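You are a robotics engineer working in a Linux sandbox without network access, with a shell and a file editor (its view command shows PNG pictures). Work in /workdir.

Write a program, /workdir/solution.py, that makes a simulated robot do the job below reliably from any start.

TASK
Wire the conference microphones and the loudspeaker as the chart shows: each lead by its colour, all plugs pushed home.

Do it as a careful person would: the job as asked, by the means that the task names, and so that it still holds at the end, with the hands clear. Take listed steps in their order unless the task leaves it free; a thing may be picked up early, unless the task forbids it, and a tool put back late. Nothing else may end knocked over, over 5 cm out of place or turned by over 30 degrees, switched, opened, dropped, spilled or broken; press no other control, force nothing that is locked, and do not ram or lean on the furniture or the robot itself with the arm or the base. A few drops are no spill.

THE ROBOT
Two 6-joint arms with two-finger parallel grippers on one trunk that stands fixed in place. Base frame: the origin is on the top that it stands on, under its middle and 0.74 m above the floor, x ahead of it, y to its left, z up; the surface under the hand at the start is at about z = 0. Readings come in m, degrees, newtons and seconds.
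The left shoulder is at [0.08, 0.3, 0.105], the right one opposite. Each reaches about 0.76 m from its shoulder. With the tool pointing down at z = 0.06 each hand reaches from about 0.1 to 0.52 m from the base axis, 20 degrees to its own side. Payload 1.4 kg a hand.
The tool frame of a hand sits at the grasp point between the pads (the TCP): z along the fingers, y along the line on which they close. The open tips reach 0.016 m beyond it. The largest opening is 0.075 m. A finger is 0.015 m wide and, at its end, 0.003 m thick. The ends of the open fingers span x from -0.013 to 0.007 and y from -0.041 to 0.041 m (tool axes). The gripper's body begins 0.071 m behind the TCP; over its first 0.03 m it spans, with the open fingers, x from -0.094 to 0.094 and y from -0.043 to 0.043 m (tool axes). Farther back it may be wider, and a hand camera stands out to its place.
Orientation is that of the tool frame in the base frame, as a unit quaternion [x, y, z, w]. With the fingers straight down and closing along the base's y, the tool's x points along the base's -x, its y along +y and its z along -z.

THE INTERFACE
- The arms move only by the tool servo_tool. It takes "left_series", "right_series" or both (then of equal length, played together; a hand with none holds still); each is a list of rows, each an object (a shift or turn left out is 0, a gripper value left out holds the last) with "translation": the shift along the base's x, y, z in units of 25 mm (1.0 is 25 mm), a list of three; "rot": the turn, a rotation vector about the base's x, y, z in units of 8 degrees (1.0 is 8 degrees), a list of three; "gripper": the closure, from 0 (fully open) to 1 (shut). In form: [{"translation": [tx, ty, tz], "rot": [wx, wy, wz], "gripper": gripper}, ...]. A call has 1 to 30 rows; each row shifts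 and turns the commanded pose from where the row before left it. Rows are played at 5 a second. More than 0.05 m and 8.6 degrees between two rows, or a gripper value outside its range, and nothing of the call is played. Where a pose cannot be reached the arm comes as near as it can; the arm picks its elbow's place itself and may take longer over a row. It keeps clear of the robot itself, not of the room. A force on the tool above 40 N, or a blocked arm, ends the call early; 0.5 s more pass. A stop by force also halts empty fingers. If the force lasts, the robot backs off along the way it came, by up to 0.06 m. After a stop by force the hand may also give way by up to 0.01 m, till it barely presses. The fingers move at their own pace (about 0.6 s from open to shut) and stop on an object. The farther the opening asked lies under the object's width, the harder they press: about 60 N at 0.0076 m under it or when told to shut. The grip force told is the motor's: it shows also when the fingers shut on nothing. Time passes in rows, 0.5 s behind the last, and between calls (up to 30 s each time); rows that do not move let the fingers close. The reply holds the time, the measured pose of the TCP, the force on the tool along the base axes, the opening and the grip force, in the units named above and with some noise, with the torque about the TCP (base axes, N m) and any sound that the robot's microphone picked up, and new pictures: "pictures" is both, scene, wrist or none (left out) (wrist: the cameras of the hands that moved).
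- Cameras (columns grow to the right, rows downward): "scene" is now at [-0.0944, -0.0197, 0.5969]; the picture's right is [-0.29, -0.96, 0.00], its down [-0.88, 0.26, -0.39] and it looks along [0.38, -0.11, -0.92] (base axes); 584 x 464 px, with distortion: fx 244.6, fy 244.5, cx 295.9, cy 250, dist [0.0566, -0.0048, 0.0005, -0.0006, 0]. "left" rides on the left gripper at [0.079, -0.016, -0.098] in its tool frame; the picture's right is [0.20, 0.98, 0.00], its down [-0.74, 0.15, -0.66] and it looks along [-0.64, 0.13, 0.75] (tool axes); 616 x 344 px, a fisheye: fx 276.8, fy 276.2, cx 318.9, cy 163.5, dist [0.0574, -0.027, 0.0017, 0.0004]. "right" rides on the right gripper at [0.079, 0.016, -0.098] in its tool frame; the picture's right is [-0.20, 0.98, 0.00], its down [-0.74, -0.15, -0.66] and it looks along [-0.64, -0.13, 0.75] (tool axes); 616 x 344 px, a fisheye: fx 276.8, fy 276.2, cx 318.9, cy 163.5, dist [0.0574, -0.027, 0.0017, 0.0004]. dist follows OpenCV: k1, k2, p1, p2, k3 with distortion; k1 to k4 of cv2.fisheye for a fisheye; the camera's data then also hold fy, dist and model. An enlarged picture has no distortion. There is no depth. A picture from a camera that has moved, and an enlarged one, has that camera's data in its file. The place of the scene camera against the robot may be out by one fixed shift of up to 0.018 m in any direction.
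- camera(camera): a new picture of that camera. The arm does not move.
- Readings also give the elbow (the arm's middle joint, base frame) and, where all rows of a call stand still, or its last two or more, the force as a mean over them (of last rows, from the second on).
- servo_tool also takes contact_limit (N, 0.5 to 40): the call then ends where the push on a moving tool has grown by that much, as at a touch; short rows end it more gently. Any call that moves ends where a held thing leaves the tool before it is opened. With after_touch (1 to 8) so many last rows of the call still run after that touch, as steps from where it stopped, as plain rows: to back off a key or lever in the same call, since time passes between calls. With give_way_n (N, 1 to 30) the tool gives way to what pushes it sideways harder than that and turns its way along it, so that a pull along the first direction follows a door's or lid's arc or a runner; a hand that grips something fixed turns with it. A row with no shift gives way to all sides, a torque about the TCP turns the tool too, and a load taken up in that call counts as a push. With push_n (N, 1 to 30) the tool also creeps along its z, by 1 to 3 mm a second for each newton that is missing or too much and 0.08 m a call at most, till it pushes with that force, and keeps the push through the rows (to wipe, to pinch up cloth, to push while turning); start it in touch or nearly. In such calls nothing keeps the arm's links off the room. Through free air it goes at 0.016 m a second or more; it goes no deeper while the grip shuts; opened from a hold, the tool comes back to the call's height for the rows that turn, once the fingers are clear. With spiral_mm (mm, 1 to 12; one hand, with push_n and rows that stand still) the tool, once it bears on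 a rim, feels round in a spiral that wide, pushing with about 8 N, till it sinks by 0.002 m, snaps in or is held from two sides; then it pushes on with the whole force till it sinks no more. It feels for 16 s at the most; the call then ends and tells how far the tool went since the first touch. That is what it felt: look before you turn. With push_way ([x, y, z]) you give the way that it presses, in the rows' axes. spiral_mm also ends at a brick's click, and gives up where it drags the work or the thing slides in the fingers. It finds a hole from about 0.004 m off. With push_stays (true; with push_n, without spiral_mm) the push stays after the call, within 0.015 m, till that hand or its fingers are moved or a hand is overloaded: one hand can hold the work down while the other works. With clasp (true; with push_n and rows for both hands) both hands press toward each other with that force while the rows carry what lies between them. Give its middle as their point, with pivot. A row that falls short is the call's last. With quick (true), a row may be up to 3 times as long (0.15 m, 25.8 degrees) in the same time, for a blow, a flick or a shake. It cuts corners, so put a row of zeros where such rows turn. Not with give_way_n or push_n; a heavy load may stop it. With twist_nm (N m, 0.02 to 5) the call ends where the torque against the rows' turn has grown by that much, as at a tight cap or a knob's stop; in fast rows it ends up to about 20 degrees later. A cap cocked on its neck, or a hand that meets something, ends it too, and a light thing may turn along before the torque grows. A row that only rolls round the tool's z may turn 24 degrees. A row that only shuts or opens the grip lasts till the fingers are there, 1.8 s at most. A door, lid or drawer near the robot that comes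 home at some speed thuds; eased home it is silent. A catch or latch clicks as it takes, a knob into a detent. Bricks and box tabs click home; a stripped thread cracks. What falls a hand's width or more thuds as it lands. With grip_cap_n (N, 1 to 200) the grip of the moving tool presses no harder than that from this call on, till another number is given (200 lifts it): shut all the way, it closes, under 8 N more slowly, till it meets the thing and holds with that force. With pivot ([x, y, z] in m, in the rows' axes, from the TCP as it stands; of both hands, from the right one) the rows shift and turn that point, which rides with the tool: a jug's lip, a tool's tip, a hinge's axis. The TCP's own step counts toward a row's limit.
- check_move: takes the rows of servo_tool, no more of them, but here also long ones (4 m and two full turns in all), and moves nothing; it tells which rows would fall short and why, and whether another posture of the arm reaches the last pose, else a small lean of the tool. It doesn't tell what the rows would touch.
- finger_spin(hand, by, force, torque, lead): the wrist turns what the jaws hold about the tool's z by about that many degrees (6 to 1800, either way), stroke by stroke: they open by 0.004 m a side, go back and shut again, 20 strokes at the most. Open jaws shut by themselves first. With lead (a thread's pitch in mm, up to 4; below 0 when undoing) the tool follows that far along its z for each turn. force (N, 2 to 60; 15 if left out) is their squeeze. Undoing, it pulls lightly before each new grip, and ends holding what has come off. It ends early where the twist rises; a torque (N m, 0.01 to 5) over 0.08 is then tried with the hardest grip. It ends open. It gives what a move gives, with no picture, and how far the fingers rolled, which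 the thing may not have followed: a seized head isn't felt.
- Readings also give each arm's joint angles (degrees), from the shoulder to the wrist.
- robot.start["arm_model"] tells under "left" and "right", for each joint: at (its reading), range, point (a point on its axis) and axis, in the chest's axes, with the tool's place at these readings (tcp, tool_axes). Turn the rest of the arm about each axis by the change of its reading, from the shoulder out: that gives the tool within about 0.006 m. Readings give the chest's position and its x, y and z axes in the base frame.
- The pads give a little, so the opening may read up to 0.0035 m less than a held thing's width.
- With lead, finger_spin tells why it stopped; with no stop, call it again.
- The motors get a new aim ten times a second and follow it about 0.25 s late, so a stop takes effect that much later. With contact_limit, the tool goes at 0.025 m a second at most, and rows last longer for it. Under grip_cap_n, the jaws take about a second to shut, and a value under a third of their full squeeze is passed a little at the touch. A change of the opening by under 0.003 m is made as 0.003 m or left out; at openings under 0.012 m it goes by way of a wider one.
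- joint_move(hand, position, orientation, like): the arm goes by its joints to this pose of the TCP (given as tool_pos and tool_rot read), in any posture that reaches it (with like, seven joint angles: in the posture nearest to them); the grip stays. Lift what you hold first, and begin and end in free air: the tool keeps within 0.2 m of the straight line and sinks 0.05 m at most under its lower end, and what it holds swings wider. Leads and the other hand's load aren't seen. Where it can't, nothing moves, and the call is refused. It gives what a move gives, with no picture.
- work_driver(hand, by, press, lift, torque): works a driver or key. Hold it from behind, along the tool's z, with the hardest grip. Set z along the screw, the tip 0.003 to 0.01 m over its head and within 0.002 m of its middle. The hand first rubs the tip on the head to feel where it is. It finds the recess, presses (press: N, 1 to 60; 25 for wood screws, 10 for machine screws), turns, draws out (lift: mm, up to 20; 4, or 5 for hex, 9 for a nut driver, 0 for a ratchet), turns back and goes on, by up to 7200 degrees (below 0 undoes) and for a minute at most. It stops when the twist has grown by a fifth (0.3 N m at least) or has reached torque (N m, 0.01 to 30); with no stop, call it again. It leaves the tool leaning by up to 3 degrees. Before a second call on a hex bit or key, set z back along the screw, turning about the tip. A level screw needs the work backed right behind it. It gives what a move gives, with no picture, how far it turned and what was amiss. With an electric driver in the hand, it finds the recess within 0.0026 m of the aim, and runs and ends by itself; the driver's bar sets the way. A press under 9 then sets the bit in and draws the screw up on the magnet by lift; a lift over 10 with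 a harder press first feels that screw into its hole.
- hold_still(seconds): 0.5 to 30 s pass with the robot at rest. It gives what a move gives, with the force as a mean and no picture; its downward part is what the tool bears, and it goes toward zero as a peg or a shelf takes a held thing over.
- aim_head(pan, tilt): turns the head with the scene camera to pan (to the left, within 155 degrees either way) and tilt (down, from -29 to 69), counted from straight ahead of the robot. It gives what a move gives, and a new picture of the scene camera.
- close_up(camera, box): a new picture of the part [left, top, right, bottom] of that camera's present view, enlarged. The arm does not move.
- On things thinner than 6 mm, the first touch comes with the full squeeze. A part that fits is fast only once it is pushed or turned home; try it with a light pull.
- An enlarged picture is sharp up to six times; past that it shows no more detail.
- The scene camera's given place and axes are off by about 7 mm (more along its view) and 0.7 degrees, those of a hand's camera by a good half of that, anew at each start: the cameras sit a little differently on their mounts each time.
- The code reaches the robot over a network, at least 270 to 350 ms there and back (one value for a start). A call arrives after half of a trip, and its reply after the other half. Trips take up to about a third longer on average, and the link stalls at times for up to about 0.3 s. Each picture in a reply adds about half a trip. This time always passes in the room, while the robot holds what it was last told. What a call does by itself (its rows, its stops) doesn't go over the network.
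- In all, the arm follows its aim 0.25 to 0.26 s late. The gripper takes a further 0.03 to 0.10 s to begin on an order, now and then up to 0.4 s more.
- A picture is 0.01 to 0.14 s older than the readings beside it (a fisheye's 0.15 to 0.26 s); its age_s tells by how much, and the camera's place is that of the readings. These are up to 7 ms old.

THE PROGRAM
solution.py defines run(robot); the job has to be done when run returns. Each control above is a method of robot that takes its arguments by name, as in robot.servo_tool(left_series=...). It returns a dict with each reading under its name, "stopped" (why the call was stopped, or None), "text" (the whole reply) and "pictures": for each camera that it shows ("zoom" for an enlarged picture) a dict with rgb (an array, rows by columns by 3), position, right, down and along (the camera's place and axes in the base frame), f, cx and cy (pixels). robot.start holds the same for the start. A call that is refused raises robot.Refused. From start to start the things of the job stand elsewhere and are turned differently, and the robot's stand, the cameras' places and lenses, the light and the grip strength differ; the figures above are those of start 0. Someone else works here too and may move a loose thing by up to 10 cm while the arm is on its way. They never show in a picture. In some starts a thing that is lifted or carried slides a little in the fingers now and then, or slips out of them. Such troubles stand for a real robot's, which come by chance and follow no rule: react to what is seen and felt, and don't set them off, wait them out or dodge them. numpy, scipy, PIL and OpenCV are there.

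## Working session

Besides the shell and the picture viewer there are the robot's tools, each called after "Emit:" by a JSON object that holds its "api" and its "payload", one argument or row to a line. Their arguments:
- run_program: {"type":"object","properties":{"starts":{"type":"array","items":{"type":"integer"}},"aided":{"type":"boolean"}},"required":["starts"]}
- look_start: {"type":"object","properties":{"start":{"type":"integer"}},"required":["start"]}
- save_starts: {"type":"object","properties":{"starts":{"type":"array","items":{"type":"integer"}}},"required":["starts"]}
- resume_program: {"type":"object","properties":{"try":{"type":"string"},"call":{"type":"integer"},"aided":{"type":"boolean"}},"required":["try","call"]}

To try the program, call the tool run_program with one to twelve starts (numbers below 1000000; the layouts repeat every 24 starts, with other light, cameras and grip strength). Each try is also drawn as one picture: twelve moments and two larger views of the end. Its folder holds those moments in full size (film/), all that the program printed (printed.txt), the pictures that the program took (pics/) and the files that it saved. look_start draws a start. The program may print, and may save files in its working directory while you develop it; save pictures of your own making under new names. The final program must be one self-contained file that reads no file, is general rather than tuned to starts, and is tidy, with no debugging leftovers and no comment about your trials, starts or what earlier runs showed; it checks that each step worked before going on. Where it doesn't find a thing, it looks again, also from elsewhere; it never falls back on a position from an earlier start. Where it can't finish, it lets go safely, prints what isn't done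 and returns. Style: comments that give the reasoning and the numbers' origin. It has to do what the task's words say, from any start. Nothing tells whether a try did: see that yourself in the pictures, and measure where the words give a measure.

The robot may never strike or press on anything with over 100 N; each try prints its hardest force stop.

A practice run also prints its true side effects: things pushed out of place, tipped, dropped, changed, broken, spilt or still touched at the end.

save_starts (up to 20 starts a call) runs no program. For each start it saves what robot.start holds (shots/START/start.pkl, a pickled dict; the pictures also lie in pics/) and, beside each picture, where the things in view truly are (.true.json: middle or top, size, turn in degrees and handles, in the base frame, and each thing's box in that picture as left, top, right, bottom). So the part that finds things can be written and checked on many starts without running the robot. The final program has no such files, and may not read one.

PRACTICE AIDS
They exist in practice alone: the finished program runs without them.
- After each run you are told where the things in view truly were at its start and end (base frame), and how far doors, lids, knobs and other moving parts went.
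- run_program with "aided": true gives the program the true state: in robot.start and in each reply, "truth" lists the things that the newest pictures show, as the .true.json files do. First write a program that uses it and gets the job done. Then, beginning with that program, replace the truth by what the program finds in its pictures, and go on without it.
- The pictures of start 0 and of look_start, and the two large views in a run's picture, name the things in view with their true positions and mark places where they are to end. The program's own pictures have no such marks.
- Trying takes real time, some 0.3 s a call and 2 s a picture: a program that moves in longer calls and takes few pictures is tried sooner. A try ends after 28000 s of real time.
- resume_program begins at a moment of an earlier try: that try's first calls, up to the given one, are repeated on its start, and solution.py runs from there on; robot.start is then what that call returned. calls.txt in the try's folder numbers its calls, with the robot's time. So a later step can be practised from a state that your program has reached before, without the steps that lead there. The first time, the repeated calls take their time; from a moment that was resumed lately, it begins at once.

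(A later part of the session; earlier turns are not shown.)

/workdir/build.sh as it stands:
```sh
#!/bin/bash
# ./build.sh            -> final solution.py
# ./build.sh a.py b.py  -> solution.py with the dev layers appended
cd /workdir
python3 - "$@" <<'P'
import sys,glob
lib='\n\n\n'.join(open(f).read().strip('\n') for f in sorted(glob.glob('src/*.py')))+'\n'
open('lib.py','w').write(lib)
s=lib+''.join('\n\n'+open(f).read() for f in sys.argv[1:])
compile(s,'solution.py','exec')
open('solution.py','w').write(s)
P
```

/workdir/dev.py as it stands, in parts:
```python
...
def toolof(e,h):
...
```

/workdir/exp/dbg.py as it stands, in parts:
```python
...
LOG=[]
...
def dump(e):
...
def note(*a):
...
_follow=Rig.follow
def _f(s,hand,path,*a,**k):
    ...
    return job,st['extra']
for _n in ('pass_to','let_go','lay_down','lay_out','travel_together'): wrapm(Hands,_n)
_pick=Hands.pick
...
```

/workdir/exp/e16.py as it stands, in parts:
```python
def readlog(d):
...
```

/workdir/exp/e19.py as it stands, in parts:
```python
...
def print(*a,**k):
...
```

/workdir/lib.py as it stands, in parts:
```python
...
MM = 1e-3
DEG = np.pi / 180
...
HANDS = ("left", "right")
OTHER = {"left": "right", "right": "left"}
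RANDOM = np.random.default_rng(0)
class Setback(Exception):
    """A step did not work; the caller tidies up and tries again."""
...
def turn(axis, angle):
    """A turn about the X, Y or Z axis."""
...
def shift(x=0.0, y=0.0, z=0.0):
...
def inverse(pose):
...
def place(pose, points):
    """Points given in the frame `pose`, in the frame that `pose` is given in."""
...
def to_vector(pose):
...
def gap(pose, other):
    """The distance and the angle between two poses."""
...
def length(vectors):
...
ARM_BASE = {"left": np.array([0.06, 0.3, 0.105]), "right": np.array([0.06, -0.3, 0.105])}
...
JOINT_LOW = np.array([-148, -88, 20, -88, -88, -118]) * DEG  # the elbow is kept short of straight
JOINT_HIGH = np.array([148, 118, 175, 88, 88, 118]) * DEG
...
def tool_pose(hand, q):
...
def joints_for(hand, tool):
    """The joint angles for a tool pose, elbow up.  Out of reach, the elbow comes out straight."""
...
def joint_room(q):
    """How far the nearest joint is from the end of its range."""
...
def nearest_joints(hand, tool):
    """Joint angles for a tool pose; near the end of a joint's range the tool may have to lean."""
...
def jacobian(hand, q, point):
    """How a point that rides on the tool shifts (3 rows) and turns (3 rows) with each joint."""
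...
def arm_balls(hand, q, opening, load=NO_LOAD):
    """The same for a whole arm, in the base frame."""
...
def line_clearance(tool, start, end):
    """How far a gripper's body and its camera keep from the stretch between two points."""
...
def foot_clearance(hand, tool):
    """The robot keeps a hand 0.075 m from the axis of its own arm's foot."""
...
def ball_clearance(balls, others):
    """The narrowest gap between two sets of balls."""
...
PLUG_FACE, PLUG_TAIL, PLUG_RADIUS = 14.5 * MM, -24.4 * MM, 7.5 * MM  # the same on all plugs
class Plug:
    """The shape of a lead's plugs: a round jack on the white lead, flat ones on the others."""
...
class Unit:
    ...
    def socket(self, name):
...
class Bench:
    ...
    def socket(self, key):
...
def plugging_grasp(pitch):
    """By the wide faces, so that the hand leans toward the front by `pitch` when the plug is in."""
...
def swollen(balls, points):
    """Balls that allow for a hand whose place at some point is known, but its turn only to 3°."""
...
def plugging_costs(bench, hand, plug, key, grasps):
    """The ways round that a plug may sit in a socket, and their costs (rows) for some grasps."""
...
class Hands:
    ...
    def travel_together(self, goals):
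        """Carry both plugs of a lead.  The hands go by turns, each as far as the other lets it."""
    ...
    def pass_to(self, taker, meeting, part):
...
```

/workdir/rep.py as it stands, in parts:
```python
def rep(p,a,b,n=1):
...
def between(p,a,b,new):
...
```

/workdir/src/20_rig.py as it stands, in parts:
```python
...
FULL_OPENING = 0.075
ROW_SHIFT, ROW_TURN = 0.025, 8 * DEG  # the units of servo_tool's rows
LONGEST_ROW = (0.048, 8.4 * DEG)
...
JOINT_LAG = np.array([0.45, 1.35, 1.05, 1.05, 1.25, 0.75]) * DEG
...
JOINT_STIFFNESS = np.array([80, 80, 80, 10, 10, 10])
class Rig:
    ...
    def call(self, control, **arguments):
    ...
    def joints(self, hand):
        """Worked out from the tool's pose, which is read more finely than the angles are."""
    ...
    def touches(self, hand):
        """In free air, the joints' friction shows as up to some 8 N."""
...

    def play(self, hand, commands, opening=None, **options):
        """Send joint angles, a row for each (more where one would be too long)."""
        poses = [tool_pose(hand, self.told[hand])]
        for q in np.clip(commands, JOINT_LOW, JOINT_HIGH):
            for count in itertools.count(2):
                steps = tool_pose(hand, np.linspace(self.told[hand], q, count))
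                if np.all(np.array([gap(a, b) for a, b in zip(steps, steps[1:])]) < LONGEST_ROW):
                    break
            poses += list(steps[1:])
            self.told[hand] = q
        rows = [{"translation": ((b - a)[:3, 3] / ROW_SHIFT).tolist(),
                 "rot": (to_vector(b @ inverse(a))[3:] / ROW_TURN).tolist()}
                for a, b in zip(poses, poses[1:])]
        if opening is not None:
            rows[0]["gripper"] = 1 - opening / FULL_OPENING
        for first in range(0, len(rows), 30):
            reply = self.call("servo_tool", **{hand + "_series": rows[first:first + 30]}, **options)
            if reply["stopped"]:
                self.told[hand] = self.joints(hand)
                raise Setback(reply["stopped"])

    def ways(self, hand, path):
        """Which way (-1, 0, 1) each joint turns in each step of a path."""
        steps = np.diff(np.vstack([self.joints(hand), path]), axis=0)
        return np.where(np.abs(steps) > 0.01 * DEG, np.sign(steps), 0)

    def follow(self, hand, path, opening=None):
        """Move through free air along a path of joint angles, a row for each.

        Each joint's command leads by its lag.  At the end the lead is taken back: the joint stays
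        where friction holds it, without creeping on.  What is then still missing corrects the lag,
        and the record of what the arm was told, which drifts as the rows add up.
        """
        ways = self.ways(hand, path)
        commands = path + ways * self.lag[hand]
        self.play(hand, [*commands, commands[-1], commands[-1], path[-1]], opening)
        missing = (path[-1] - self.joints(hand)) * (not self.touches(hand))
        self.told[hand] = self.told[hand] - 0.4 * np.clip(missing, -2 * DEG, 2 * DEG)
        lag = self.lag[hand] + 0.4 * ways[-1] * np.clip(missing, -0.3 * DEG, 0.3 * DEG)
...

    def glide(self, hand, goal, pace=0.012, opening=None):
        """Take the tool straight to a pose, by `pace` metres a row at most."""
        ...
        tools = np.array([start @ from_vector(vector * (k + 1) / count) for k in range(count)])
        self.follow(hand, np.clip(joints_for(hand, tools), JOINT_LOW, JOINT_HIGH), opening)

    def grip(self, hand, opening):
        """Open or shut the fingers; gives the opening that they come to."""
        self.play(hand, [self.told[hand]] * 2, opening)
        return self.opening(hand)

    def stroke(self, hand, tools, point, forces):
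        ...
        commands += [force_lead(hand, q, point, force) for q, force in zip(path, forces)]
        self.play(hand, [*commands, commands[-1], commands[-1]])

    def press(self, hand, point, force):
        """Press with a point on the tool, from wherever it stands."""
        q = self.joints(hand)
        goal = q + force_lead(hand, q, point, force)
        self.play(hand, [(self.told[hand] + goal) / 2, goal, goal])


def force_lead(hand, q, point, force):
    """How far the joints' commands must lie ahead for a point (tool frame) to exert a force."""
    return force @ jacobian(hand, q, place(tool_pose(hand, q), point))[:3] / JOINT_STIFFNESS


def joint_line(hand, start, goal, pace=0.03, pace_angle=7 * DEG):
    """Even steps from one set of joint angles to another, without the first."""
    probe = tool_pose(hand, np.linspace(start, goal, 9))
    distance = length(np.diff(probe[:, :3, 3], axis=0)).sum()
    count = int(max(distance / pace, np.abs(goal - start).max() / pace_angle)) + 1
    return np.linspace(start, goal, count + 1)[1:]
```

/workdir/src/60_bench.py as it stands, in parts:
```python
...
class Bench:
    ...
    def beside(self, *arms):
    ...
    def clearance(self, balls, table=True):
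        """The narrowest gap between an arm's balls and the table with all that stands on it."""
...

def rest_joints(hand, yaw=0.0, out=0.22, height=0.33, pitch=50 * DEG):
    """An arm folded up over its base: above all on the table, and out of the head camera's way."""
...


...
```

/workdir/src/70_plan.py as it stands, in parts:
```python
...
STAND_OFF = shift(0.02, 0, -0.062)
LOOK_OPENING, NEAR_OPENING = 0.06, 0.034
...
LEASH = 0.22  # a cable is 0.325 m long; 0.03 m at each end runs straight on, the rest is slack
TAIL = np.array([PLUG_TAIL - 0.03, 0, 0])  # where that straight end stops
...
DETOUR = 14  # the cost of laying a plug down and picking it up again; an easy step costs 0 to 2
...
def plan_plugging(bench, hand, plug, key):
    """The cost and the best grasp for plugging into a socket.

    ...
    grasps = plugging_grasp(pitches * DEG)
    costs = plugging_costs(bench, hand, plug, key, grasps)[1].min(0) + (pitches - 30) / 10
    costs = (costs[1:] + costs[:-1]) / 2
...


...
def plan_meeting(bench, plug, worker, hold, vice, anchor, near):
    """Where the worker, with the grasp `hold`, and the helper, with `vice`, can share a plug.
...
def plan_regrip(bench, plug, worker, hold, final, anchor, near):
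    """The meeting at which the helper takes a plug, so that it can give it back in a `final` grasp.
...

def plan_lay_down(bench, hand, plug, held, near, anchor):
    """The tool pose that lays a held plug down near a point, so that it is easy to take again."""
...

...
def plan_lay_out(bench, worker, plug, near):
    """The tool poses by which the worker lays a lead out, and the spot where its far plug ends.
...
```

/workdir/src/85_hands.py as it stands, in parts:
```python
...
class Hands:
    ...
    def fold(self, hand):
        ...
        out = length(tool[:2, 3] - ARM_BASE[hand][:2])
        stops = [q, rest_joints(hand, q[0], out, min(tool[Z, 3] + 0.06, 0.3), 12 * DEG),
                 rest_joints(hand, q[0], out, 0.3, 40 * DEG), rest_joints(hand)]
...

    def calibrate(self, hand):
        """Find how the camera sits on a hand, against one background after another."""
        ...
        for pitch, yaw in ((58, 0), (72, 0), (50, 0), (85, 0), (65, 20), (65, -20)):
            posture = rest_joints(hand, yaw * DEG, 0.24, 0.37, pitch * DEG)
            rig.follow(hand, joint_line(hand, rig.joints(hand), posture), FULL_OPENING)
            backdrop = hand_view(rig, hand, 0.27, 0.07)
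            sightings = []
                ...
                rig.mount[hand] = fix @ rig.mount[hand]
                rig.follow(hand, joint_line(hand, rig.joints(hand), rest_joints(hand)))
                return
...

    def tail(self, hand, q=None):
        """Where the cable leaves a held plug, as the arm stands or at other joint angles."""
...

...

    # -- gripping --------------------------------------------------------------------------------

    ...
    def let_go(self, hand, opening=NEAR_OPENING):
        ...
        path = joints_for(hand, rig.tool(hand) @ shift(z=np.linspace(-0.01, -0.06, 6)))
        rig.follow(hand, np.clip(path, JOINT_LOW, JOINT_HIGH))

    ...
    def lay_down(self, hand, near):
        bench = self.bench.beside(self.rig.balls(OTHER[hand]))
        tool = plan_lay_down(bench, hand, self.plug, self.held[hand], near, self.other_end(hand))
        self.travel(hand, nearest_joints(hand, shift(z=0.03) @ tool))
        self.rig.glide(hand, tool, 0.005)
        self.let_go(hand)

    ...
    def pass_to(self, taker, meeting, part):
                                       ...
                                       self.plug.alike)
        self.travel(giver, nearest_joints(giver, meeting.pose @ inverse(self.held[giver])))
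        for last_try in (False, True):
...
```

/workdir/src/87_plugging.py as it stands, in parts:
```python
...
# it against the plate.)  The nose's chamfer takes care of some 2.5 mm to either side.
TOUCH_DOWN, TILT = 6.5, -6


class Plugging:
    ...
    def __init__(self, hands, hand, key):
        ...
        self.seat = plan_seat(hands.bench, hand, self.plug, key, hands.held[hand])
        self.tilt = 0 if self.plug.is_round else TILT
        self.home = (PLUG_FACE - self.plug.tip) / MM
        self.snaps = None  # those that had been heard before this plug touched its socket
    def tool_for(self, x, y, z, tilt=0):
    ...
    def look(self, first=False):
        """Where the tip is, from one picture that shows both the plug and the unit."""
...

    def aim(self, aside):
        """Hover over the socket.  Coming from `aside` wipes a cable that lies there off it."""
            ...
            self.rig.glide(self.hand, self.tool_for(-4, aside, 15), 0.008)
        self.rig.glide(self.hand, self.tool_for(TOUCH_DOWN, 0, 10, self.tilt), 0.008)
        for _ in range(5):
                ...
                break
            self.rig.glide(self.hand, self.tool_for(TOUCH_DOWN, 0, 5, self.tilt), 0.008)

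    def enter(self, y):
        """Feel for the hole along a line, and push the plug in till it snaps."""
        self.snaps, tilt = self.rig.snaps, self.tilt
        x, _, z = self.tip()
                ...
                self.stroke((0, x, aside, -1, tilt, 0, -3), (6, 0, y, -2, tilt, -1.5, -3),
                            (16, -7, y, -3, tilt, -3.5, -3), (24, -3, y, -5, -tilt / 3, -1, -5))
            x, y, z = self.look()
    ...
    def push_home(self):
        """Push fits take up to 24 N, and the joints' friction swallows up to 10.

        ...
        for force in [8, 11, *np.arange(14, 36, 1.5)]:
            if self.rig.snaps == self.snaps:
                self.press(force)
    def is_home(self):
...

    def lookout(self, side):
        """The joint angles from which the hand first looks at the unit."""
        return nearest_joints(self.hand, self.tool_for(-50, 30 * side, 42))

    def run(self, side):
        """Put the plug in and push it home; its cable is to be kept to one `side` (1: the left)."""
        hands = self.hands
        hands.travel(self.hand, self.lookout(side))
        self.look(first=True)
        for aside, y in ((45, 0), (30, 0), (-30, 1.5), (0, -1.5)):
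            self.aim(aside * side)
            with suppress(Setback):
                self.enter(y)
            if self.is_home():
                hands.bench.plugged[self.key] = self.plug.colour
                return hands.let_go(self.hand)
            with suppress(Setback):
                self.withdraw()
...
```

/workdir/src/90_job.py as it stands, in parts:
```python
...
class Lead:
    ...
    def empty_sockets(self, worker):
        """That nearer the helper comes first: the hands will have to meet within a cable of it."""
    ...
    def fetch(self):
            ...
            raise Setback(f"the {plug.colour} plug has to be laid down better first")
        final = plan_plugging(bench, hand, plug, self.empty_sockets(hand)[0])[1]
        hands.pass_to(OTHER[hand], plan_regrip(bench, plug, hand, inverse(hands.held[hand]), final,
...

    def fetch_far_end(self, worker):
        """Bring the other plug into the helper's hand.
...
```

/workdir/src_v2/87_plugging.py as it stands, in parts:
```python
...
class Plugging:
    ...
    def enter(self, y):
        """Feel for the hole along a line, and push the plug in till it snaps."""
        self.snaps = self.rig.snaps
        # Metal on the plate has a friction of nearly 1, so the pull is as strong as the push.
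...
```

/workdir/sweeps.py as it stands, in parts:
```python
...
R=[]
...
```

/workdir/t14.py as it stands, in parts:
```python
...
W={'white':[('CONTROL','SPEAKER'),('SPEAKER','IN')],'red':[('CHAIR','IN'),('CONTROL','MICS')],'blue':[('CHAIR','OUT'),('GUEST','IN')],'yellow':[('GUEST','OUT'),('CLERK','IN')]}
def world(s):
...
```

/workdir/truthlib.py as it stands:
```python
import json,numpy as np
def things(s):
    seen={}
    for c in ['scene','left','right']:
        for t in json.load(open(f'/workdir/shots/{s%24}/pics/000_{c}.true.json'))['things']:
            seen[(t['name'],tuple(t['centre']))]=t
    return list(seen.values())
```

```bash
cd /workdir && grep -h "out of reach" runs/03*/notes.txt | cut -c1-420; grep -c "out of reach" runs/03*/notes.txt | grep -v ':0'
```

```text
[547] EXTRA None {'right hand out of reach, approached as far as the arm can': 'row 2 (row 2: the arm would meet the other arm; short by 0.009 m and 1.0 degrees)'}
[1030] EXTRA None {'left hand out of reach, approached as far as the arm can': 'row 1 (row 1: joint 4 at its end (1 is at the shoulder); short by 0.016 m and 7.0 degrees)'}
[1031] EXTRA None {'left hand out of reach, approached as far as the arm can': 'row 1 (row 1: joint 4 at its end (1 is at the shoulder); short by 0.014 m and 4.0 degrees)'}
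[1040] EXTRA None {'left hand out of reach, approached as far as the arm can': 'row 1 (row 1: joint 4 at its end (1 is at the shoulder); short by 0.004 m and 7.0 degrees)'}
[1041] EXTRA None {'left hand out of reach, approached as far as the arm can': 'row 3 (row 3: joint 4 at its end (1 is at the shoulder); short by 0.015 m and 4.0 degrees)'}
[1050] EXTRA None {'left hand out of reach, approached as far as the arm can': 'row 1 (row 1: joint 4 at its end (1 is at the shoulder); short by 0.006 m and 6.0 degrees)'}
[1051] EXTRA None {'left hand out of reach, approached as far as the arm can': 'row 3 (row 3: joint 4 at its end (1 is at the shoulder); short by 0.017 m and 5.0 degrees)'}
[487] EXTRA None {'left hand out of reach, approached as far as the arm can': "row 8 (row 8: the arm would meet the robot's body; short by 0.006 m and 8.0 degrees)"}
[489] EXTRA None {'left hand out of reach, approached as far as the arm can': "row 4 (row 4: the arm would meet the robot's body; short by 0.004 m and 6.0 degrees)"}
[761] EXTRA stopped in row 3 (right hand): the force on the tool passed its limit at 40 N (the readings are from after the stop); the commanded pose is now the measured one {'right hand out of reach, approached as far as the arm can': "row 2 (row 2: the arm would meet the robot's body; short by 0.007 m and 5.0 degrees)", 'stopped in row 3 (right hand)': 'the force on the tool passed its limit at 40 N (the readings ar
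[763] EXTRA None {'right hand out of reach, approached as far as the arm can': "row 3 (row 3: the arm would meet the robot's body; short by 0.01 m and 0.0 degrees)"}
[384] EXTRA None {'right hand out of reach, approached as far as the arm can': "row 9 (row 9: the arm would meet the robot's body; short by 0.008 m and 1.0 degrees)"}
[386] EXTRA None {'right hand out of reach, approached as far as the arm can': "row 5 (row 5: the arm would meet the robot's body; short by 0.006 m and 0.0 degrees)"}
[388] EXTRA None {'right hand out of reach, approached as far as the arm can': "row 4 (row 4: the arm would meet the robot's body; short by 0.012 m and 2.0 degrees)"}
[390] EXTRA None {'right hand out of reach, approached as far as the arm can': "row 4 (row 4: the arm would meet the robot's body; short by 0.011 m and 1.0 degrees)"}
[392] EXTRA None {'right hand out of reach, approached as far as the arm can': "row 4 (row 4: the arm would meet the robot's body; short by 0.011 m and 1.0 degrees)"}
[404] EXTRA None {'right hand out of reach, approached as far as the arm can': "row 10 (row 10: the arm would meet the robot's body; short by 0.028 m and 4.0 degrees)"}
[406] EXTRA None {'right hand out of reach, approached as far as the arm can': "row 5 (row 5: the arm would meet the robot's body; short by 0.005 m and 0.0 degrees)"}
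[408] EXTRA None {'right hand out of reach, approached as far as the arm can': "row 5 (row 5: the arm would meet the robot's body; short by 0.01 m and 1.0 degrees)"}
[410] EXTRA None {'right hand out of reach, approached as far as the arm can': "row 5 (row 5: the arm would meet the robot's body; short by 0.01 m and 1.0 degrees)"}
[412] EXTRA None {'right hand out of reach, approached as far as the arm can': "row 4 (row 4: the arm would meet the robot's body; short by 0.012 m and 1.0 degrees)"}
[424] EXTRA None {'right hand out of reach, approached as far as the arm can': "row 10 (row 10: the arm would meet the robot's body; short by 0.024 m and 3.0 degrees)"}
[426] EXTRA None {'right hand out of reach, approached as far as the arm can': "row 4 (row 4: the arm would meet the robot's body; short by 0.003 m and 0.0 degrees)"}
[428] EXTRA None {'right hand out of reach, approached as far as the arm can': "row 4 (row 4: the arm would meet the robot's body; short by 0.005 m and 1.0 degrees)"}
[430] EXTRA None {'right hand out of reach, approached as far as the arm can': "row 5 (row 5: the arm would meet the robot's body; short by 0.01 m and 1.0 degrees)"}
[432] EXTRA None {'right hand out of reach, approached as far as the arm can': "row 4 (row 4: the arm would meet the robot's body; short by 0.011 m and 2.0 degrees)"}
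[444] EXTRA None {'right hand out of reach, approached as far as the arm can': "row 10 (row 10: the arm would meet the robot's body; short by 0.029 m and 4.0 degrees)"}
[446] EXTRA None {'right hand out of reach, approached as far as the arm can': "row 5 (row 5: the arm would meet the robot's body; short by 0.01 m and 1.0 degrees)"}
[448] EXTRA None {'right hand out of reach, approached as far as the arm can': "row 4 (row 4: the arm would meet the robot's body; short by 0.006 m and 1.0 degrees)"}
[450] EXTRA None {'right hand out of reach, approached as far as the arm can': "row 4 (row 4: the arm would meet the robot's body; short by 0.004 m and 1.0 degrees)"}
[452] EXTRA None {'right hand out of reach, approached as far as the arm can': "row 4 (row 4: the arm would meet the robot's body; short by 0.012 m and 1.0 degrees)"}
[653] EXTRA None {'left hand out of reach, approached as far as the arm can': "row 28 (row 28: the arm would meet the robot's body; short by 0.003 m and 3.0 degrees)"}
[654] EXTRA None {'left hand out of reach, approached as far as the arm can': "row 1 (row 1: the arm would meet the robot's body; short by 0.004 m and 2.0 degrees)"}
[656] EXTRA None {'left hand out of reach, approached as far as the arm can': "row 1 (row 1: the arm would meet the robot's body; short by 0.008 m and 1.0 degrees)"}
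[658] EXTRA None {'left hand out of reach, approached as far as the arm can': "row 1 (row 1: the arm would meet the robot's body; short by 0.011 m and 3.0 degrees)"}
[660] EXTRA None {'left hand out of reach, approached as far as the arm can': "row 1 (row 1: the arm would meet the robot's body; short by 0.014 m and 1.0 degrees)"}
[662] EXTRA None {'left hand out of reach, approached as far as the arm can': "row 1 (row 1: the arm would meet the robot's body; short by 0.015 m and 1.0 degrees)"}
[665] EXTRA None {'left hand out of reach, approached as far as the arm can': "row 1 (row 1: the arm would meet the robot's body; short by 0.047 m and 5.0 degrees)"}
[679] EXTRA None {'left hand out of reach, approached as far as the arm can': 'row 2 (row 2: joint 6 at its end (1 is at the shoulder); short by 0.024 m and 2.0 degrees)'}
[681] EXTRA None {'left hand out of reach, approached as far as the arm can': 'row 1 (row 1: joint 6 at its end (1 is at the shoulder); short by 0.024 m and 4.0 degrees)'}
[683] EXTRA None {'left hand out of reach, approached as far as the arm can': 'row 1 (row 1: joint 6 at its end (1 is at the shoulder); short by 0.031 m and 5.0 degrees)'}
[685] EXTRA None {'left hand out of reach, approached as far as the arm can': 'row 1 (row 1: joint 6 at its end (1 is at the shoulder); short by 0.02 m and 5.0 degrees)'}
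[688] EXTRA None {'left hand out of reach, approached as far as the arm can': 'row 1 (row 1: joint 6 at its end (1 is at the shoulder); short by 0.038 m and 7.0 degrees)'}
[689] EXTRA stopped in row 2 (left hand): the force on the tool passed its limit at 44 N (the readings are from after the stop); the commanded pose is now the measured one {'left hand out of reach, approached as far as the arm can': 'row 1 (row 1: joint 6 at its end (1 is at the shoulder); short by 0.014 m and 4.0 degrees)', 'stopped in row 2 (left hand)': 'the force on the tool passed its limit at 44 N (the readings
[701] EXTRA None {'left hand out of reach, approached as far as the arm can': "row 24 (row 24: the arm would meet the robot's body; short by 0.003 m and 3.0 degrees)"}
[703] EXTRA None {'left hand out of reach, approached as far as the arm can': "row 1 (row 1: the arm would meet the robot's body; short by 0.024 m and 3.0 degrees)"}
[705] EXTRA None {'left hand out of reach, approached as far as the arm can': "row 1 (row 1: the arm would meet the robot's body; short by 0.009 m and 1.0 degrees)"}
[707] EXTRA None {'left hand out of reach, approached as far as the arm can': "row 1 (row 1: the arm would meet the robot's body; short by 0.024 m and 1.0 degrees)"}
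[709] EXTRA None {'left hand out of reach, approached as far as the arm can': "row 1 (row 1: the arm would meet the robot's body; short by 0.027 m and 2.0 degrees)"}
[712] EXTRA None {'left hand out of reach, approached as far as the arm can': "row 1 (row 1: the arm would meet the robot's body; short by 0.026 m and 2.0 degrees)"}
[312] EXTRA None {'right hand out of reach, approached as far as the arm can': "row 2 (row 2: the arm would meet the robot's body; short by 0.011 m and 1.0 degrees)"}
[314] EXTRA None {'right hand out of reach, approached as far as the arm can': "row 1 (row 1: the arm would meet the robot's body; short by 0.018 m and 3.0 degrees)"}
[316] EXTRA None {'right hand out of reach, approached as far as the arm can': "row 1 (row 1: the arm would meet the robot's body; short by 0.02 m and 2.0 degrees)"}
[318] EXTRA None {'right hand out of reach, approached as far as the arm can': "row 1 (row 1: the arm would meet the robot's body; short by 0.02 m and 3.0 degrees)"}
[1001] EXTRA None {'right hand out of reach, approached as far as the arm can': "row 9 (row 9: the arm would meet the robot's body; short by 0.012 m and 1.0 degrees)"}
[43] EXTRA None {'right hand out of reach, approached as far as the arm can': "row 19 (row 19: the arm would meet the robot's body; short by 0.018 m and 3.0 degrees)"}
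[1055] EXTRA None {'right hand out of reach, approached as far as the arm can': "row 11 (row 11: the arm would meet the robot's body; short by 0.019 m and 6.0 degrees)"}
[1065] EXTRA None {'right hand out of reach, approached as far as the arm can': "row 3 (row 3: the arm would meet the robot's body; short by 0.004 m and 0.0 degrees)"}
[1067] EXTRA None {'right hand out of reach, approached as far as the arm can': "row 2 (row 2: the arm would meet the robot's body; short by 0.013 m and 2.0 degrees)"}
[84] EXTRA None {'left hand out of reach, approached as far as the arm can': 'row 1 (row 1: the arm would meet the other arm; short by 0.008 m and 2.0 degrees)'}
[86] EXTRA None {'left hand out of reach, approached as far as the arm can': 'row 1 (row 1: the arm would meet the other arm; short by 0.025 m and 6.0 degrees)'}
[87] EXTRA None {'left hand out of reach, approached as far as the arm can': 'row 1 (row 1: the arm would meet the other arm; short by 0.033 m and 4.0 degrees)'}
[89] EXTRA None {'left hand out of reach, approached as far as the arm can': 'row 1 (row 1: the arm would meet the other arm; short by 0.037 m and 4.0 degrees)'}
[90] EXTRA None {'left hand out of reach, approached as far as the arm can': 'row 2 (row 2: the arm would meet the other arm; short by 0.025 m and 1.0 degrees)'}
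[92] EXTRA None {'right hand out of reach, approached as far as the arm can': 'row 5 (row 5: the arm would meet the other arm; short by 0.01 m and 0.0 degrees)'}
runs/031_start48/notes.txt:7
runs/031_start58/notes.txt:4
runs/031_start61/notes.txt:39
runs/031_start63/notes.txt:5
runs/031_start92/notes.txt:4
runs/034_start2/notes.txt:6
```

```bash
cd /workdir && cat > t38.py <<'E'
from state import *
np.set_printoptions(precision=1)
L=[e for e in readlog('runs/034_start2') if 'r' in e]
for e in L:
    if e['n']==84: print([l for l in e['r']['text'].split('\n') if not l.startswith(('left_','right_','chest','head'))])
    if 80<=e['n']<=93 and e['name']=='servo_tool':
        q={h:joints_for(h,toolof(e,h)) for h in HANDS};B={h:arm_balls(h,q[h],.012) for h in HANDS}
        D=length(B['left'][0][:,None]-B['right'][0])-B['left'][1][:,None]-B['right'][1];i,j=np.unravel_index(D.argmin(),D.shape)
        print(e['n'],list(e['k'])[0][0],q['left']/DEG,q['right']/DEG,'%.0f'%(D.min()*1e3),i,j)
E
python3 t38.py
```

```text
80 l [-69.   39.2  67.2  43.3   4.2  15. ] [-23.8  13.7 104.2  62.2  -0.4  90.1] 112 19 2
81 r [-68.9  39.1  67.3  43.    4.1  15. ] [ 13.4  -5.5 107.3  46.4 -25.7  37.1] 51 11 12
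82 r [-68.9  39.1  67.3  43.1   4.2  15. ] [ 19.   -5.4 109.6  42.1 -26.4  24. ] 32 11 12
83 r [-68.9  39.2  67.1  43.2   4.2  15. ] [ 20.8  -5.4 110.1  40.8 -26.6  19.8] 19 17 14
['t: 179.3', 'left hand out of reach, approached as far as the arm can: row 1 (row 1: the arm would meet the other arm; short by 0.008 m and 2.0 degrees)', "left joints allow a turn about the tool's z of: [130.0, 0.0]"]
84 l [-67.8  38.6  68.9  42.7   3.7  15.2] [ 20.8  -5.4 110.1  40.8 -26.6  19.8] 24 11 12
86 l [-68.   38.7  66.4  42.7   3.4  15. ] [ 20.8  -5.4 110.1  40.8 -26.6  19.8] 15 17 14
87 l [-68.   38.7  66.3  42.8   3.5  15. ] [ 20.8  -5.4 110.1  40.8 -26.6  19.8] 15 17 14
88 l [-67.9  38.6  66.4  42.7   3.3  14.9] [ 20.8  -5.4 110.1  40.8 -26.6  19.8] 15 17 14
89 l [-67.9  38.6  66.3  42.7   3.3  14.9] [ 20.8  -5.4 110.1  40.8 -26.6  19.8] 15 17 14
90 l [-66.   38.8  67.5  42.8   1.6  12.2] [ 20.8  -5.4 110.1  40.8 -26.6  19.8] 10 11 12
91 r [-66.   38.8  67.6  42.8   1.5  12. ] [ 20.9  -5.4 110.1  40.8 -26.6  19.8] 11 11 12
92 r [-66.   38.9  67.6  42.9   1.4  12. ] [ 24.8  -8.7 105.8  49.6 -29.3  15.9] 6 10 12
93 r [-66.   38.8  67.8  42.7   1.4  12. ] [  1.3 -29.1  85.8  70.4  -3.3  -3.2] 114 11 29
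```

```bash
cd /workdir && grep -H "EXTRA" runs/0[23]*/notes.txt | grep -v -e "EXTRA None" -e "blocked" -e "passed its limit" | cut -c1-170; ls runs/034_start0 | grep -v -e fit_ -e setback; grep -il -e slip -e slid runs/0[23]*/*.txt | head -20
```

```text
runs/021_start3/notes.txt:[86] EXTRA stopped in row 5 (right hand): it sank and bears again, or is held from two sides; the commanded pose is now the measured one {'the r
runs/026_start20/notes.txt:[77] EXTRA stopped in row 10 (left hand): the held thing left the tool; the commanded pose is now the measured one {'stopped in row 10 (left ha
runs/031_start55/notes.txt:[235] EXTRA stopped in row 1 (right hand): the held thing left the tool; the commanded pose is now the measured one {'stopped in row 1 (right h
runs/031_start63/notes.txt:[39] EXTRA stopped in row 8 (left hand): the held thing left the tool; the commanded pose is now the measured one {'stopped in row 8 (left hand
calls.txt
ck168.pkl
ck28.pkl
end_169.jpg
f
film
film.png
log.pkl
notes.txt
pics
printed.txt
solution.py
```

```bash
cd /workdir && for a in 026_start20:77 031_start55:235 031_start63:39; do IFS=: read d n <<< "$a"; echo $d; awk -F'[][]' -v n=$n '$2<=n' runs/$d/notes.txt | grep -e take -e pass_to -e "left the tool" | tail -4 | cut -c1-90;  awk -F'[][]' -v n=$n '$2<=n' runs/$d/notes.txt | grep -c take; done; grep -c " take " runs/031*/notes.txt runs/034*/notes.txt | cut -d: -f2 | tr '\n' ' '
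```

```text
026_start20
[61] take left body 13.0 [-1.8 -0.3 15. ] pitch -38
[77] EXTRA stopped in row 10 (left hand): the held thing left the tool; the commanded pose
1
031_start55
[206] take right nose 24.2 [-1.7 -0.2 34.7] lean -90
[221] take right nose 10.1 [ 1.1  0.6 34.9] lean -90
[223] pass_to left body t=433
[235] EXTRA stopped in row 1 (right hand): the held thing left the tool; the commanded pos
9
031_start63
[37] take left body 16.0 [ 0.7  0.6 12.3] lean 21
[39] EXTRA stopped in row 8 (left hand): the held thing left the tool; the commanded pose 
[39] SETBACK stopped in row 8 (left hand): the held thing left the tool; the commanded pos
1
20 1 18 21 10 28 19 20 21 23 22 33 5 4 4 1 5 4 4 4 
```

```bash
cd /workdir && cp -r src src_v3 && cat > /tmp/e.py <<'E'
import sys;sys.path.insert(0,'/workdir')
from rep import *
p='src/20_rig.py'
between(p,'    def play(self','    def ways(self','''    def rows(self, hand, commands):
        """servo_tool's rows for joint angles: one for each, or more where it would be too long."""
        poses = [tool_pose(hand, self.told[hand])]
        for q in np.clip(commands, JOINT_LOW, JOINT_HIGH):
            for count in itertools.count(2):
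                steps = tool_pose(hand, np.linspace(self.told[hand], q, count))
                if np.all(np.array([gap(a, b) for a, b in zip(steps, steps[1:])]) < LONGEST_ROW):
                    break
            poses += list(steps[1:])
            self.told[hand] = q
        return [{"translation": ((b - a)[:3, 3] / ROW_SHIFT).tolist(),
                 "rot": (to_vector(b @ inverse(a))[3:] / ROW_TURN).tolist()}
                for a, b in zip(poses, poses[1:])]

    def play(self, commands, opening=None):
        """Send joint angles (by hand).  An arm that is cut short is then aimed at where it stands."""
        series = {hand + "_series": self.rows(hand, each) for hand, each in commands.items()}
        count = max(map(len, series.values()))
        for rows in series.values():
            rows += [{"translation": [0, 0, 0]}] * (count - len(rows))
            if opening is not None:
                rows[0]["gripper"] = 1 - opening / FULL_OPENING
        for first in range(0, count, 30):
            reply = self.call("servo_tool", **{name: rows[first:first + 30]
                                               for name, rows in series.items()})
            trouble = reply["stopped"] or " ".join(name for name in reply if "out of reach" in name)
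            if trouble:
                self.told.update((hand, self.joints(hand)) for hand in commands)
                raise Setback(trouble)

''')
between(p,'    def follow(self','    def glide(self','''    def follow(self, paths, opening=None):
        """Move through free air along paths of joint angles (by hand), a row for each step.

        Each joint's command leads by its lag.  At the end the lead is taken back: the joint stays
        where friction holds it, without creeping on.  What is then still missing corrects the lag,
        and the record of what the arm was told, which drifts as the rows add up.
        """
        ways = {hand: self.ways(hand, path) for hand, path in paths.items()}
        leading = {hand: paths[hand] + ways[hand] * self.lag[hand] for hand in paths}
        self.play({hand: [*q, q[-1], q[-1], paths[hand][-1]] for hand, q in leading.items()}, opening)
        for hand, path in paths.items():
            missing = (path[-1] - self.joints(hand)) * (not self.touches(hand))
            self.told[hand] = self.told[hand] - 0.4 * np.clip(missing, -2 * DEG, 2 * DEG)
            lag = self.lag[hand] + 0.4 * ways[hand][-1] * np.clip(missing, -0.3 * DEG, 0.3 * DEG)
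            self.lag[hand] = np.clip(lag, 0.4 * JOINT_LAG, 1.6 * JOINT_LAG)

    def visit(self, hand, stops, pace=0.03, opening=None):
        """Go from one set of joint angles to the next, without regard to the room."""
        legs = zip([self.joints(hand), *stops], stops)
        self.follow({hand: np.vstack([joint_line(*leg, pace) for leg in legs])}, opening)

''')
rep(p,'self.follow(hand, np.clip(joints_for(hand, tools), JOINT_LOW, JOINT_HIGH), opening)','self.follow({hand: np.clip(joints_for(hand, tools), JOINT_LOW, JOINT_HIGH)}, opening)')
rep(p,'self.play(hand, [self.told[hand]] * 2, opening)','self.play({hand: [self.told[hand]] * 2}, opening)')
rep(p,'self.play(hand, [*commands, commands[-1], commands[-1]])','self.play({hand: [*commands, commands[-1], commands[-1]]})')
between(p,'    def press(self',None,'''    def press(self, hand, point, force):
        """Press downward with a point on the tool, from wherever it stands.

        The robot takes an arm for blocked once a joint is 14 degrees behind its command, as the
        wrist of a leaning hand soon is.  Pushing a little along the lean takes load off the wrist.
        """
        q = self.joints(hand)
        along = np.outer(np.linspace(0, 0.7, 36), self.tool(hand)[:3, Z] * [1, 1, 0])
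        leads = force_lead(hand, q, point, force + length(force) * along)
        goal = q + leads[np.maximum(np.abs(leads).max(1), 11.5 * DEG).argmin()]
        self.play({hand: [(self.told[hand] + goal) / 2, goal, goal]})


def force_lead(hand, q, point, force):
    """How far the joints' commands must lie ahead for a point (tool frame) to exert a force."""
    return force @ jacobian(hand, q, place(tool_pose(hand, q), point))[:3] / JOINT_STIFFNESS


def tool_distance(q, other):
    """How far apart the tool is in two postures of one arm; the two arms are alike."""
    return length((tool_pose("left", q) - tool_pose("left", other))[..., :3, 3])


def joint_line(start, goal, pace, pace_angle=7 * DEG):
    """Even steps from some joint angles (of one arm or of both) to others, without the first."""
    probe = np.linspace(start, goal, 9)
    distance = tool_distance(probe[1:], probe[:-1]).sum(0).max()
    count = int(max(distance / pace, np.abs(goal - start).max() / pace_angle)) + 1
    return np.linspace(start, goal, count + 1)[1:]
''')

p='src/60_bench.py'
between(p,'def rest_joints',None,'''def rest_joints(yaw=0.0, out=0.22, height=0.33, pitch=50 * DEG):
    """An arm folded up over its base: above all on the table, and out of the head camera's way."""
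    return joints_for("left", shift(*ARM_BASE["left"][:2]) @ turn(Z, yaw) @ shift(out, 0, height)
                      @ turn(Y, np.pi - pitch))


def plan_route(start, goal, room, pace):
    """A path for some arms along which `room` (their joint angles -> metres to spare) stays ample.

    It is the shortest way through some random postures between the two ends and the folded arms;
    a leg is only checked once a shortest way would use it.
    """
    ends = np.array([start, goal])
    end_room = room(ends)
    for wanted, count in ((0.03, 120), (0.02, 200), (0.008, 300)):
        def free(q):  # near an end that has little room, less will have to do
            away = tool_distance(q[:, None], ends).mean(-1)
            return room(q) > np.minimum((end_room - 4 * MM + 0.1 * away).min(1), wanted)

        mix = RANDOM.dirichlet([0.6, 0.6, 0.35], count * len(start) ** 2)
        nodes = np.tensordot(mix, np.broadcast_arrays(start, goal, rest_joints()), 1)
        nodes[..., 0] = mix[:, :2] @ ends[..., 0] / mix[:, :2].sum(1, keepdims=True)
        nodes += RANDOM.normal(size=nodes.shape) * RANDOM.uniform(0, 20 * DEG, (len(mix), 1, 1))
        nodes = np.vstack([ends, nodes[free(nodes) & (joint_room(nodes).min(-1) > 2 * DEG)][:count]])
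        levers = [0.4, 0.4, 0.35, 0.25, 0.2, 0.08]  # of the joints, in metres
        weighted = (nodes * levers).reshape(len(nodes), -1)
        legs = length(weighted[:, None] - weighted) + 0.01
        for _ in range(count):
            before = dijkstra(legs, indices=1, return_predecessors=True)[1]
            if before[0] < 0:
                break
            path, node = [], 0
            while node != 1:
                a, b = nodes[node], nodes[before[node]]
                if not free(joint_line(a, b, 0.012, 3 * DEG)).all():
                    legs[node, before[node]] = legs[before[node], node] = 0
                    break
                path.append(joint_line(a, b, pace))
                node = before[node]
            else:
                return np.vstack(path)
    raise Setback("there is no free way for the arm")
''')

p='src/85_hands.py'
between(p,'        stops = [q, rest_joints','    def calibrate','''        rig.visit(hand, [rest_joints(q[0], out, min(tool[Z, 3] + 0.06, 0.3), 12 * DEG),
                         rest_joints(q[0], out, 0.3, 40 * DEG), rest_joints()])

''')
rep(p,'''            posture = rest_joints(hand, yaw * DEG, 0.24, 0.37, pitch * DEG)
            rig.follow(hand, joint_line(hand, rig.joints(hand), posture), FULL_OPENING)
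''','''            rig.visit(hand, [rest_joints(yaw * DEG, 0.24, 0.37, pitch * DEG)], opening=FULL_OPENING)
''')
rep(p,'rig.follow(hand, joint_line(hand, rig.joints(hand), rest_joints(hand)))','rig.visit(hand, [rest_joints()])')
between(p,'    def tail(self','    # -- gripping','''    def tails(self, tools):
        """Where the cable leaves those plugs that are fast, with the hands at some tool poses."""
        tails = [place(tools[hand] @ self.held[hand], TAIL) for hand in tools if hand in self.held]
        return tails if self.anchor is None else [*tails, self.anchor]

    def travel(self, goals, opening=None):
        """Go to joint angles (by hand) on a free way; with a plug, slowly and within its cable."""
        rig = self.rig
        now = {hand: rig.joints(hand) for hand in HANDS}
        carrying = any(hand in self.held for hand in goals)

        def by_hand(postures):
            return dict(zip(goals, np.swapaxes(postures, 0, 1)))

        def room(postures):
            q = now | by_hand(postures)
            balls = {hand: rig.balls(hand, q[hand]) for hand in HANDS}
            tools = {hand: tool_pose(hand, q[hand]) for hand in HANDS}
            tails, gaps = self.tails(tools), [ball_clearance(*balls.values())]
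            for hand in goals:
                gaps += [self.bench.clearance(balls[hand]), foot_clearance(hand, tools[hand])]
                if carrying and len(tails) == 2:  # the cable must not get caught behind the camera
                    gaps += [LEASH + 0.04 - length(np.subtract(*tails)),
                             line_clearance(tools[hand], *tails) + 0.02]
            return np.min(gaps, 0)

        start, goal = (np.array([each[hand] for hand in goals]) for each in (now, goals))
        if np.abs(goal - start).max() > 1.5 * DEG:
            rig.follow(by_hand(plan_route(start, goal, room, 0.015 if carrying else 0.03)), opening)

    def move(self, hand, tool, opening=None):
        self.travel({hand: nearest_joints(hand, tool)}, opening)

    def stand_off(self, hand, tool):
        self.move(hand, tool @ STAND_OFF, LOOK_OPENING)

    def rest(self, hand):
        self.travel({hand: rest_joints()})

    def lay_out(self, hand, near):
        """Lift a lead clear of all others and lay it out straight; gives where its far end lands."""
        tools, spot = plan_lay_out(self.bench, hand, self.plug, near)
        self.move(hand, tools[0])
        self.rig.call("hold_still", seconds=2)  # for the lead to stop swinging
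        self.rig.visit(hand, joints_for(hand, tools[1:]), 0.015)
        return spot

''')
rep(p,'rig.follow(hand, np.clip(path, JOINT_LOW, JOINT_HIGH))','rig.follow({hand: np.clip(path, JOINT_LOW, JOINT_HIGH)})')
between(p,'        bench = self.bench.beside(self.rig.balls(OTHER[hand]))\n        tool = plan_lay_down','        self.rig.glide(hand, tool, 0.005)','''        rig, other = self.rig, OTHER[hand]
        tool = plan_lay_down(self.bench.beside(rig.balls(other)), hand, self.plug, self.held[hand],
                             near, *self.tails({other: rig.tool(other)}))
        self.move(hand, shift(z=0.03) @ tool)
''')
rep(p,'        self.rig.glide(hand, tool, 0.005)','        rig.glide(hand, tool, 0.005)')
rep(p,'self.travel(giver, nearest_joints(giver, meeting.pose @ inverse(self.held[giver])))','self.move(giver, meeting.pose @ inverse(self.held[giver]))')
rep('src/70_plan.py','def plan_lay_down(bench, hand, plug, held, near, anchor):','def plan_lay_down(bench, hand, plug, held, near, anchor=None):')
E
python3 /tmp/e.py; grep -n "travel\|rest_joints\|joint_line" src/8[07]*.py src/9*.py src/70*.py
```

```text
src/87_plugging.py:113:        return nearest_joints(self.hand, self.tool_for(-50, 30 * side, 42))
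src/87_plugging.py:118:        hands.travel(self.hand, self.lookout(side))
src/90_job.py:96:            hands.travel_together({worker: plugging.lookout(0),
src/90_job.py:97:                                   helper: nearest_joints(helper, waiting)})
```

```bash
cd /workdir && ./build.sh; cat > t39.py <<'E'
from t14 import *
np.set_printoptions(precision=0)
P=np.arange(24,64,3);print(P)
for s in (0,5,20):
    b,PL=world(s)
    for c,w in (('white','left'),('red','left'),('blue','right'),('yellow','right')):
        if s==20: w='left'
        pl=Plug(c)
        for k in W[c]:
            g=plugging_grasp(P*DEG);seats,C=plugging_costs(b,w,pl,k,g);seat=seats[C.min(1).argmin()]
            T=b.socket(k)@seat@g;R=[];Z0=[]
            for TT,o in ((T,.015),(shift(z=pl.tip-PLUG_FACE+.01)@T,.015)):
                B=swollen(arm_balls(w,joints_for(w,TT),o),place(TT,[0,0,.016]));R.append(b.clearance(B,False));Z0.append((B[0][...,2]-B[1]).min(-1))
            print(s,k[0][:3],k[1][:3],np.min(R,0)*1e3,'table',Z0[0][-4:]*1e3 if s==0 else '')
E
python3 t39.py; cat sweeps.py | head -30
```

```text
[24 27 30 33 36 39 42 45 48 51 54 57 60 63]
0 CON SPE [7. 7. 7. 7. 7. 7. 7. 7. 7. 7. 7. 7. 7. 8.] table [15.  7. -0. -8.]
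0 SPE IN [-17. -12.  -8.  -6.  -3.   1.   6.   7.   7.   7.   7.   7.   7.   8.] table [15.  7. -0. -8.]
0 CHA IN [-10.  -6.  -4.  -1.   3.   7.   7.   7.   7.   7.   7.   7.   7.   8.] table [15.  7. -0. -8.]
0 CON MIC [7. 7. 7. 7. 7. 7. 7. 7. 7. 7. 7. 7. 7. 8.] table [15.  7. -0. -8.]
0 CHA OUT [-10.  -6.  -4.  -1.   3.   7.   7.   7.   7.   7.   7.   7.   7.   8.] table [15.  7. -0. -8.]
0 GUE IN [-10.  -6.  -4.  -1.   3.   7.   7.   7.   7.   7.   7.   7.   7.   8.] table [15.  7. -0. -8.]
0 GUE OUT [-10.  -6.  -4.  -1.   3.   7.   7.   7.   7.   7.   7.   7.   7.   8.] table [15.  7. -0. -8.]
0 CLE IN [-10.  -6.  -4.  -1.   3.   7.   7.   7.   7.   7.   7.   7.   7.   8.] table [15.  7. -0. -8.]
5 CON SPE [7. 7. 7. 7. 7. 7. 7. 7. 7. 7. 7. 7. 7. 8.] table 
5 SPE IN [-17. -12.  -8.  -6.  -3.   1.   6.   7.   7.   7.   7.   7.   7.   8.] table 
5 CHA IN [-10.  -6.  -4.  -1.   3.   7.   7.   7.   7.   7.   7.   7.   7.   8.] table 
5 CON MIC [7. 7. 7. 7. 7. 7. 7. 7. 7. 7. 7. 7. 7. 8.] table 
5 CHA OUT [-10.  -6.  -4.  -1.   3.   7.   7.   7.   7.   7.   7.   7.   7.   8.] table 
5 GUE IN [-10.  -6.  -4.  -1.   3.   7.   7.   7.   7.   7.   7.   7.   7.   8.] table 
5 GUE OUT [-10.  -6.  -4.  -1.   3.   7.   7.   7.   7.   7.   7.   7.   7.   8.] table 
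5 CLE IN [-10.  -6.  -4.  -1.   3.   7.   7.   7.   7.   7.   7.   7.   7.   8.] table 
20 CON SPE [7. 7. 7. 7. 7. 7. 7. 7. 7. 7. 7. 7. 7. 8.] table 
20 SPE IN [ -1.  -7. -10. -10.  -6.  -2.   2.   6.   7.   7.   7.   7.   7.   8.] table 
20 CHA IN [-10.  -6.  -4.  -1.   3.   7.   7.   7.   7.   7.   7.   7.   7.   8.] table 
20 CON MIC [7. 7. 7. 7. 7. 7. 7. 7. 7. 7. 7. 7. 7. 8.] table 
20 CHA OUT [-10.  -6.  -4.  -1.   3.   7.   7.   7.   7.   7.   7.   7.   7.   8.] table 
20 GUE IN [-10.  -6.  -4.  -1.   3.   7.   7.   7.   7.   7.   7.   7.   7.   8.] table 
20 GUE OUT [-10.  -6.  -4.  -1.   3.   7.   7.   7.   7.   7.   7.   7.   7.   8.] table 
20 CLE IN [-10.  -6.  -4.  -1.   3.   7.   7.   7.   7.   7.   7.   7.   7.   8.] table 
import sys,glob,re,numpy as np
R=[]
for d in sorted(sum([glob.glob('/workdir/runs/%s*'%a) for a in sys.argv[1:]],[])):
    tips=[];key=None;blocked=0
    for l in open(d+'/notes.txt'):
        m=re.match(r'\[(\d+)\] +(.*)',l)
        if not m: continue
        n,t=m.groups()
        if t.startswith('run'): tips=[];k=0
        if t.startswith('tip'): tips.append([float(x) for x in re.findall(r'-?\d+\.?\d*',t)])
        if t.startswith(('HOME','NOT HOME')):
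            if len(tips)>=2: R.append((d.split('/')[-1],int(n),k,'SPEAKER' in t,t.startswith('HOME'),tips[-2],tips[-1]))
            k+=1;tips=[]
if __name__=='__main__':
    F=[r for r in R if not r[3]]
    for k in range(4): print(k,sum(r[2]==k for r in F),'in',sum(r[2]==k and r[6][2]<-2 for r in F),'home',sum(r[2]==k and r[4] for r in F))
    ok=np.array([r[5]+r[6] for r in F if r[6][2]<-2]);np.set_printoptions(precision=1,suppress=True,linewidth=200)
    print(np.median(ok,0),np.percentile(ok,[10,90],0))
    for r in F:
        if r[6][2]>=-2: print(r[0][4:],r[1],r[2],np.array(r[5]),np.array(r[6]))
```

```bash
cd /workdir && cat > /tmp/e.py <<'E'
import sys;sys.path.insert(0,'/workdir')
from rep import *
p='src/87_plugging.py'
rep(p,'''TOUCH_DOWN, TILT = 6.5, -6
''','''TOUCH_DOWN = 6.5
# For each try: from how far aside the tip comes (mm), how far aside it feels (mm) and how far the
# plug leans (degrees).  The camera shows a plug's lean in the fingers only to within 6 degrees.
SWEEPS = ((45, 0, 10), (30, 0, 15), (-30, 1.5, 5), (0, -1.5, 15))
''')
rep(p,'        self.tilt = 0 if self.plug.is_round else TILT\n','')
rep(p,'''    def aim(self, aside):''','''    def aim(self, aside, tilt):''')
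rep(p,'self.tool_for(TOUCH_DOWN, 0, 10, self.tilt)','self.tool_for(TOUCH_DOWN, 0, 10, tilt)')
rep(p,'self.tool_for(TOUCH_DOWN, 0, 5, self.tilt)','self.tool_for(TOUCH_DOWN, 0, 5, tilt)')
rep(p,'def enter(self, y):','def enter(self, y, tilt):')
rep(p,'self.snaps, tilt = self.rig.snaps, self.tilt','self.snaps = self.rig.snaps')
between(p,'        """Push fits take up to 24 N','            if self.rig.snaps == self.snaps','''        """Push fits take up to 24 N, and the joints' friction swallows up to 10."""
        for force in range(8, 35, 2):
''')
between(p,'    def lookout(self','            if self.is_home():','''    def lookout(self, side):
        """The tool pose from which the hand first looks at the unit."""
        return self.tool_for(-50, 30 * side, 42)

    def run(self, side):
        """Put the plug in and push it home; its cable is to be kept to one `side` (1: the left)."""
        hands = self.hands
        hands.move(self.hand, self.lookout(side))
        self.look(first=True)
        for aside, y, lean in SWEEPS:
            # A hand that leans by more than 60 degrees has its camera on the table.
            spare = 60 - np.arccos(hands.held[self.hand][Z, X]) / DEG
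            tilt = 0 if self.plug.is_round else -min(lean, spare)
            self.aim(aside * side, tilt / 2)
            with suppress(Setback):
                self.enter(y, tilt)
''')
rep(p,'-tilt / 3','-tilt / 5',0)
rep('src/70_plan.py','(pitches - 30) / 10','(pitches - 30) / 5')

p='src/90_job.py'
between(p,'''        final = plan_plugging(bench, hand, plug, self.empty''','    def fetch_far_end','''        self.regrip(hand)
        return hand

    def final_grasp(self, worker):
        return plan_plugging(self.bench, worker, self.plug, self.empty_sockets(worker)[0])[1]

    def regrip(self, worker):
        """The worker, who holds a plug by its body, has the helper hold it and takes it anew."""
        hands = self.hands
        meeting = plan_regrip(self.bench, self.plug, worker, inverse(hands.held[worker]),
                              self.final_grasp(worker), hands.anchor, self.front)
        hands.pass_to(OTHER[worker], meeting, "nose")
        self.hand_over(worker)

    def hand_over(self, worker):
        """The helper, who holds a plug by its nose, gives it to the worker.

        If the helper's fingers are in the way of the plug's wide faces, it takes another round.
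        """
        hands, helper = self.hands, OTHER[worker]

        def meeting(roll):
            return plan_meeting(self.bench, self.plug, worker,
                                turn(X, roll * DEG) @ self.final_grasp(worker),
                                inverse(hands.held[helper]), hands.anchor, self.front)

        direct = meeting(0)
        if direct.cost < DETOUR / 2:
            hands.pass_to(worker, direct, "body")
            hands.rest(helper)
        else:
            hands.pass_to(worker, meeting(90), "body")
            self.regrip(worker)

''')
rep(p,'''            hands.travel_together({worker: plugging.lookout(0),
                                   helper: nearest_joints(helper, waiting)})
''','''            hands.travel({worker: nearest_joints(worker, plugging.lookout(0)),
                          helper: nearest_joints(helper, waiting)})
''')
E
python3 /tmp/e.py; sed -i "s/'lay_out','travel_together'/'lay_out'/" exp/dbg.py; python3 - <<'E'
import sys;sys.path.insert(0,'/workdir')
from rep import *
between('exp/dbg.py','def _f(s,hand,path','Rig.follow=_f','''def _f(s,paths,*a,**k):
    q0={h:s.joints(h) for h in paths};lag=dict(s.lag)
    if len(paths)>1: note('travel_together',len(paths['left']),'rows')
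    try: _follow(s,paths,*a,**k)
    finally:
        for hand,path in paths.items(): dump(dict(name='follow',n=len(LOG),hand=hand,q0=q0[hand],path=path,q1=s.joints(hand),lag=lag[hand]))
''')
E
./build.sh
```

```text
(no output)
```

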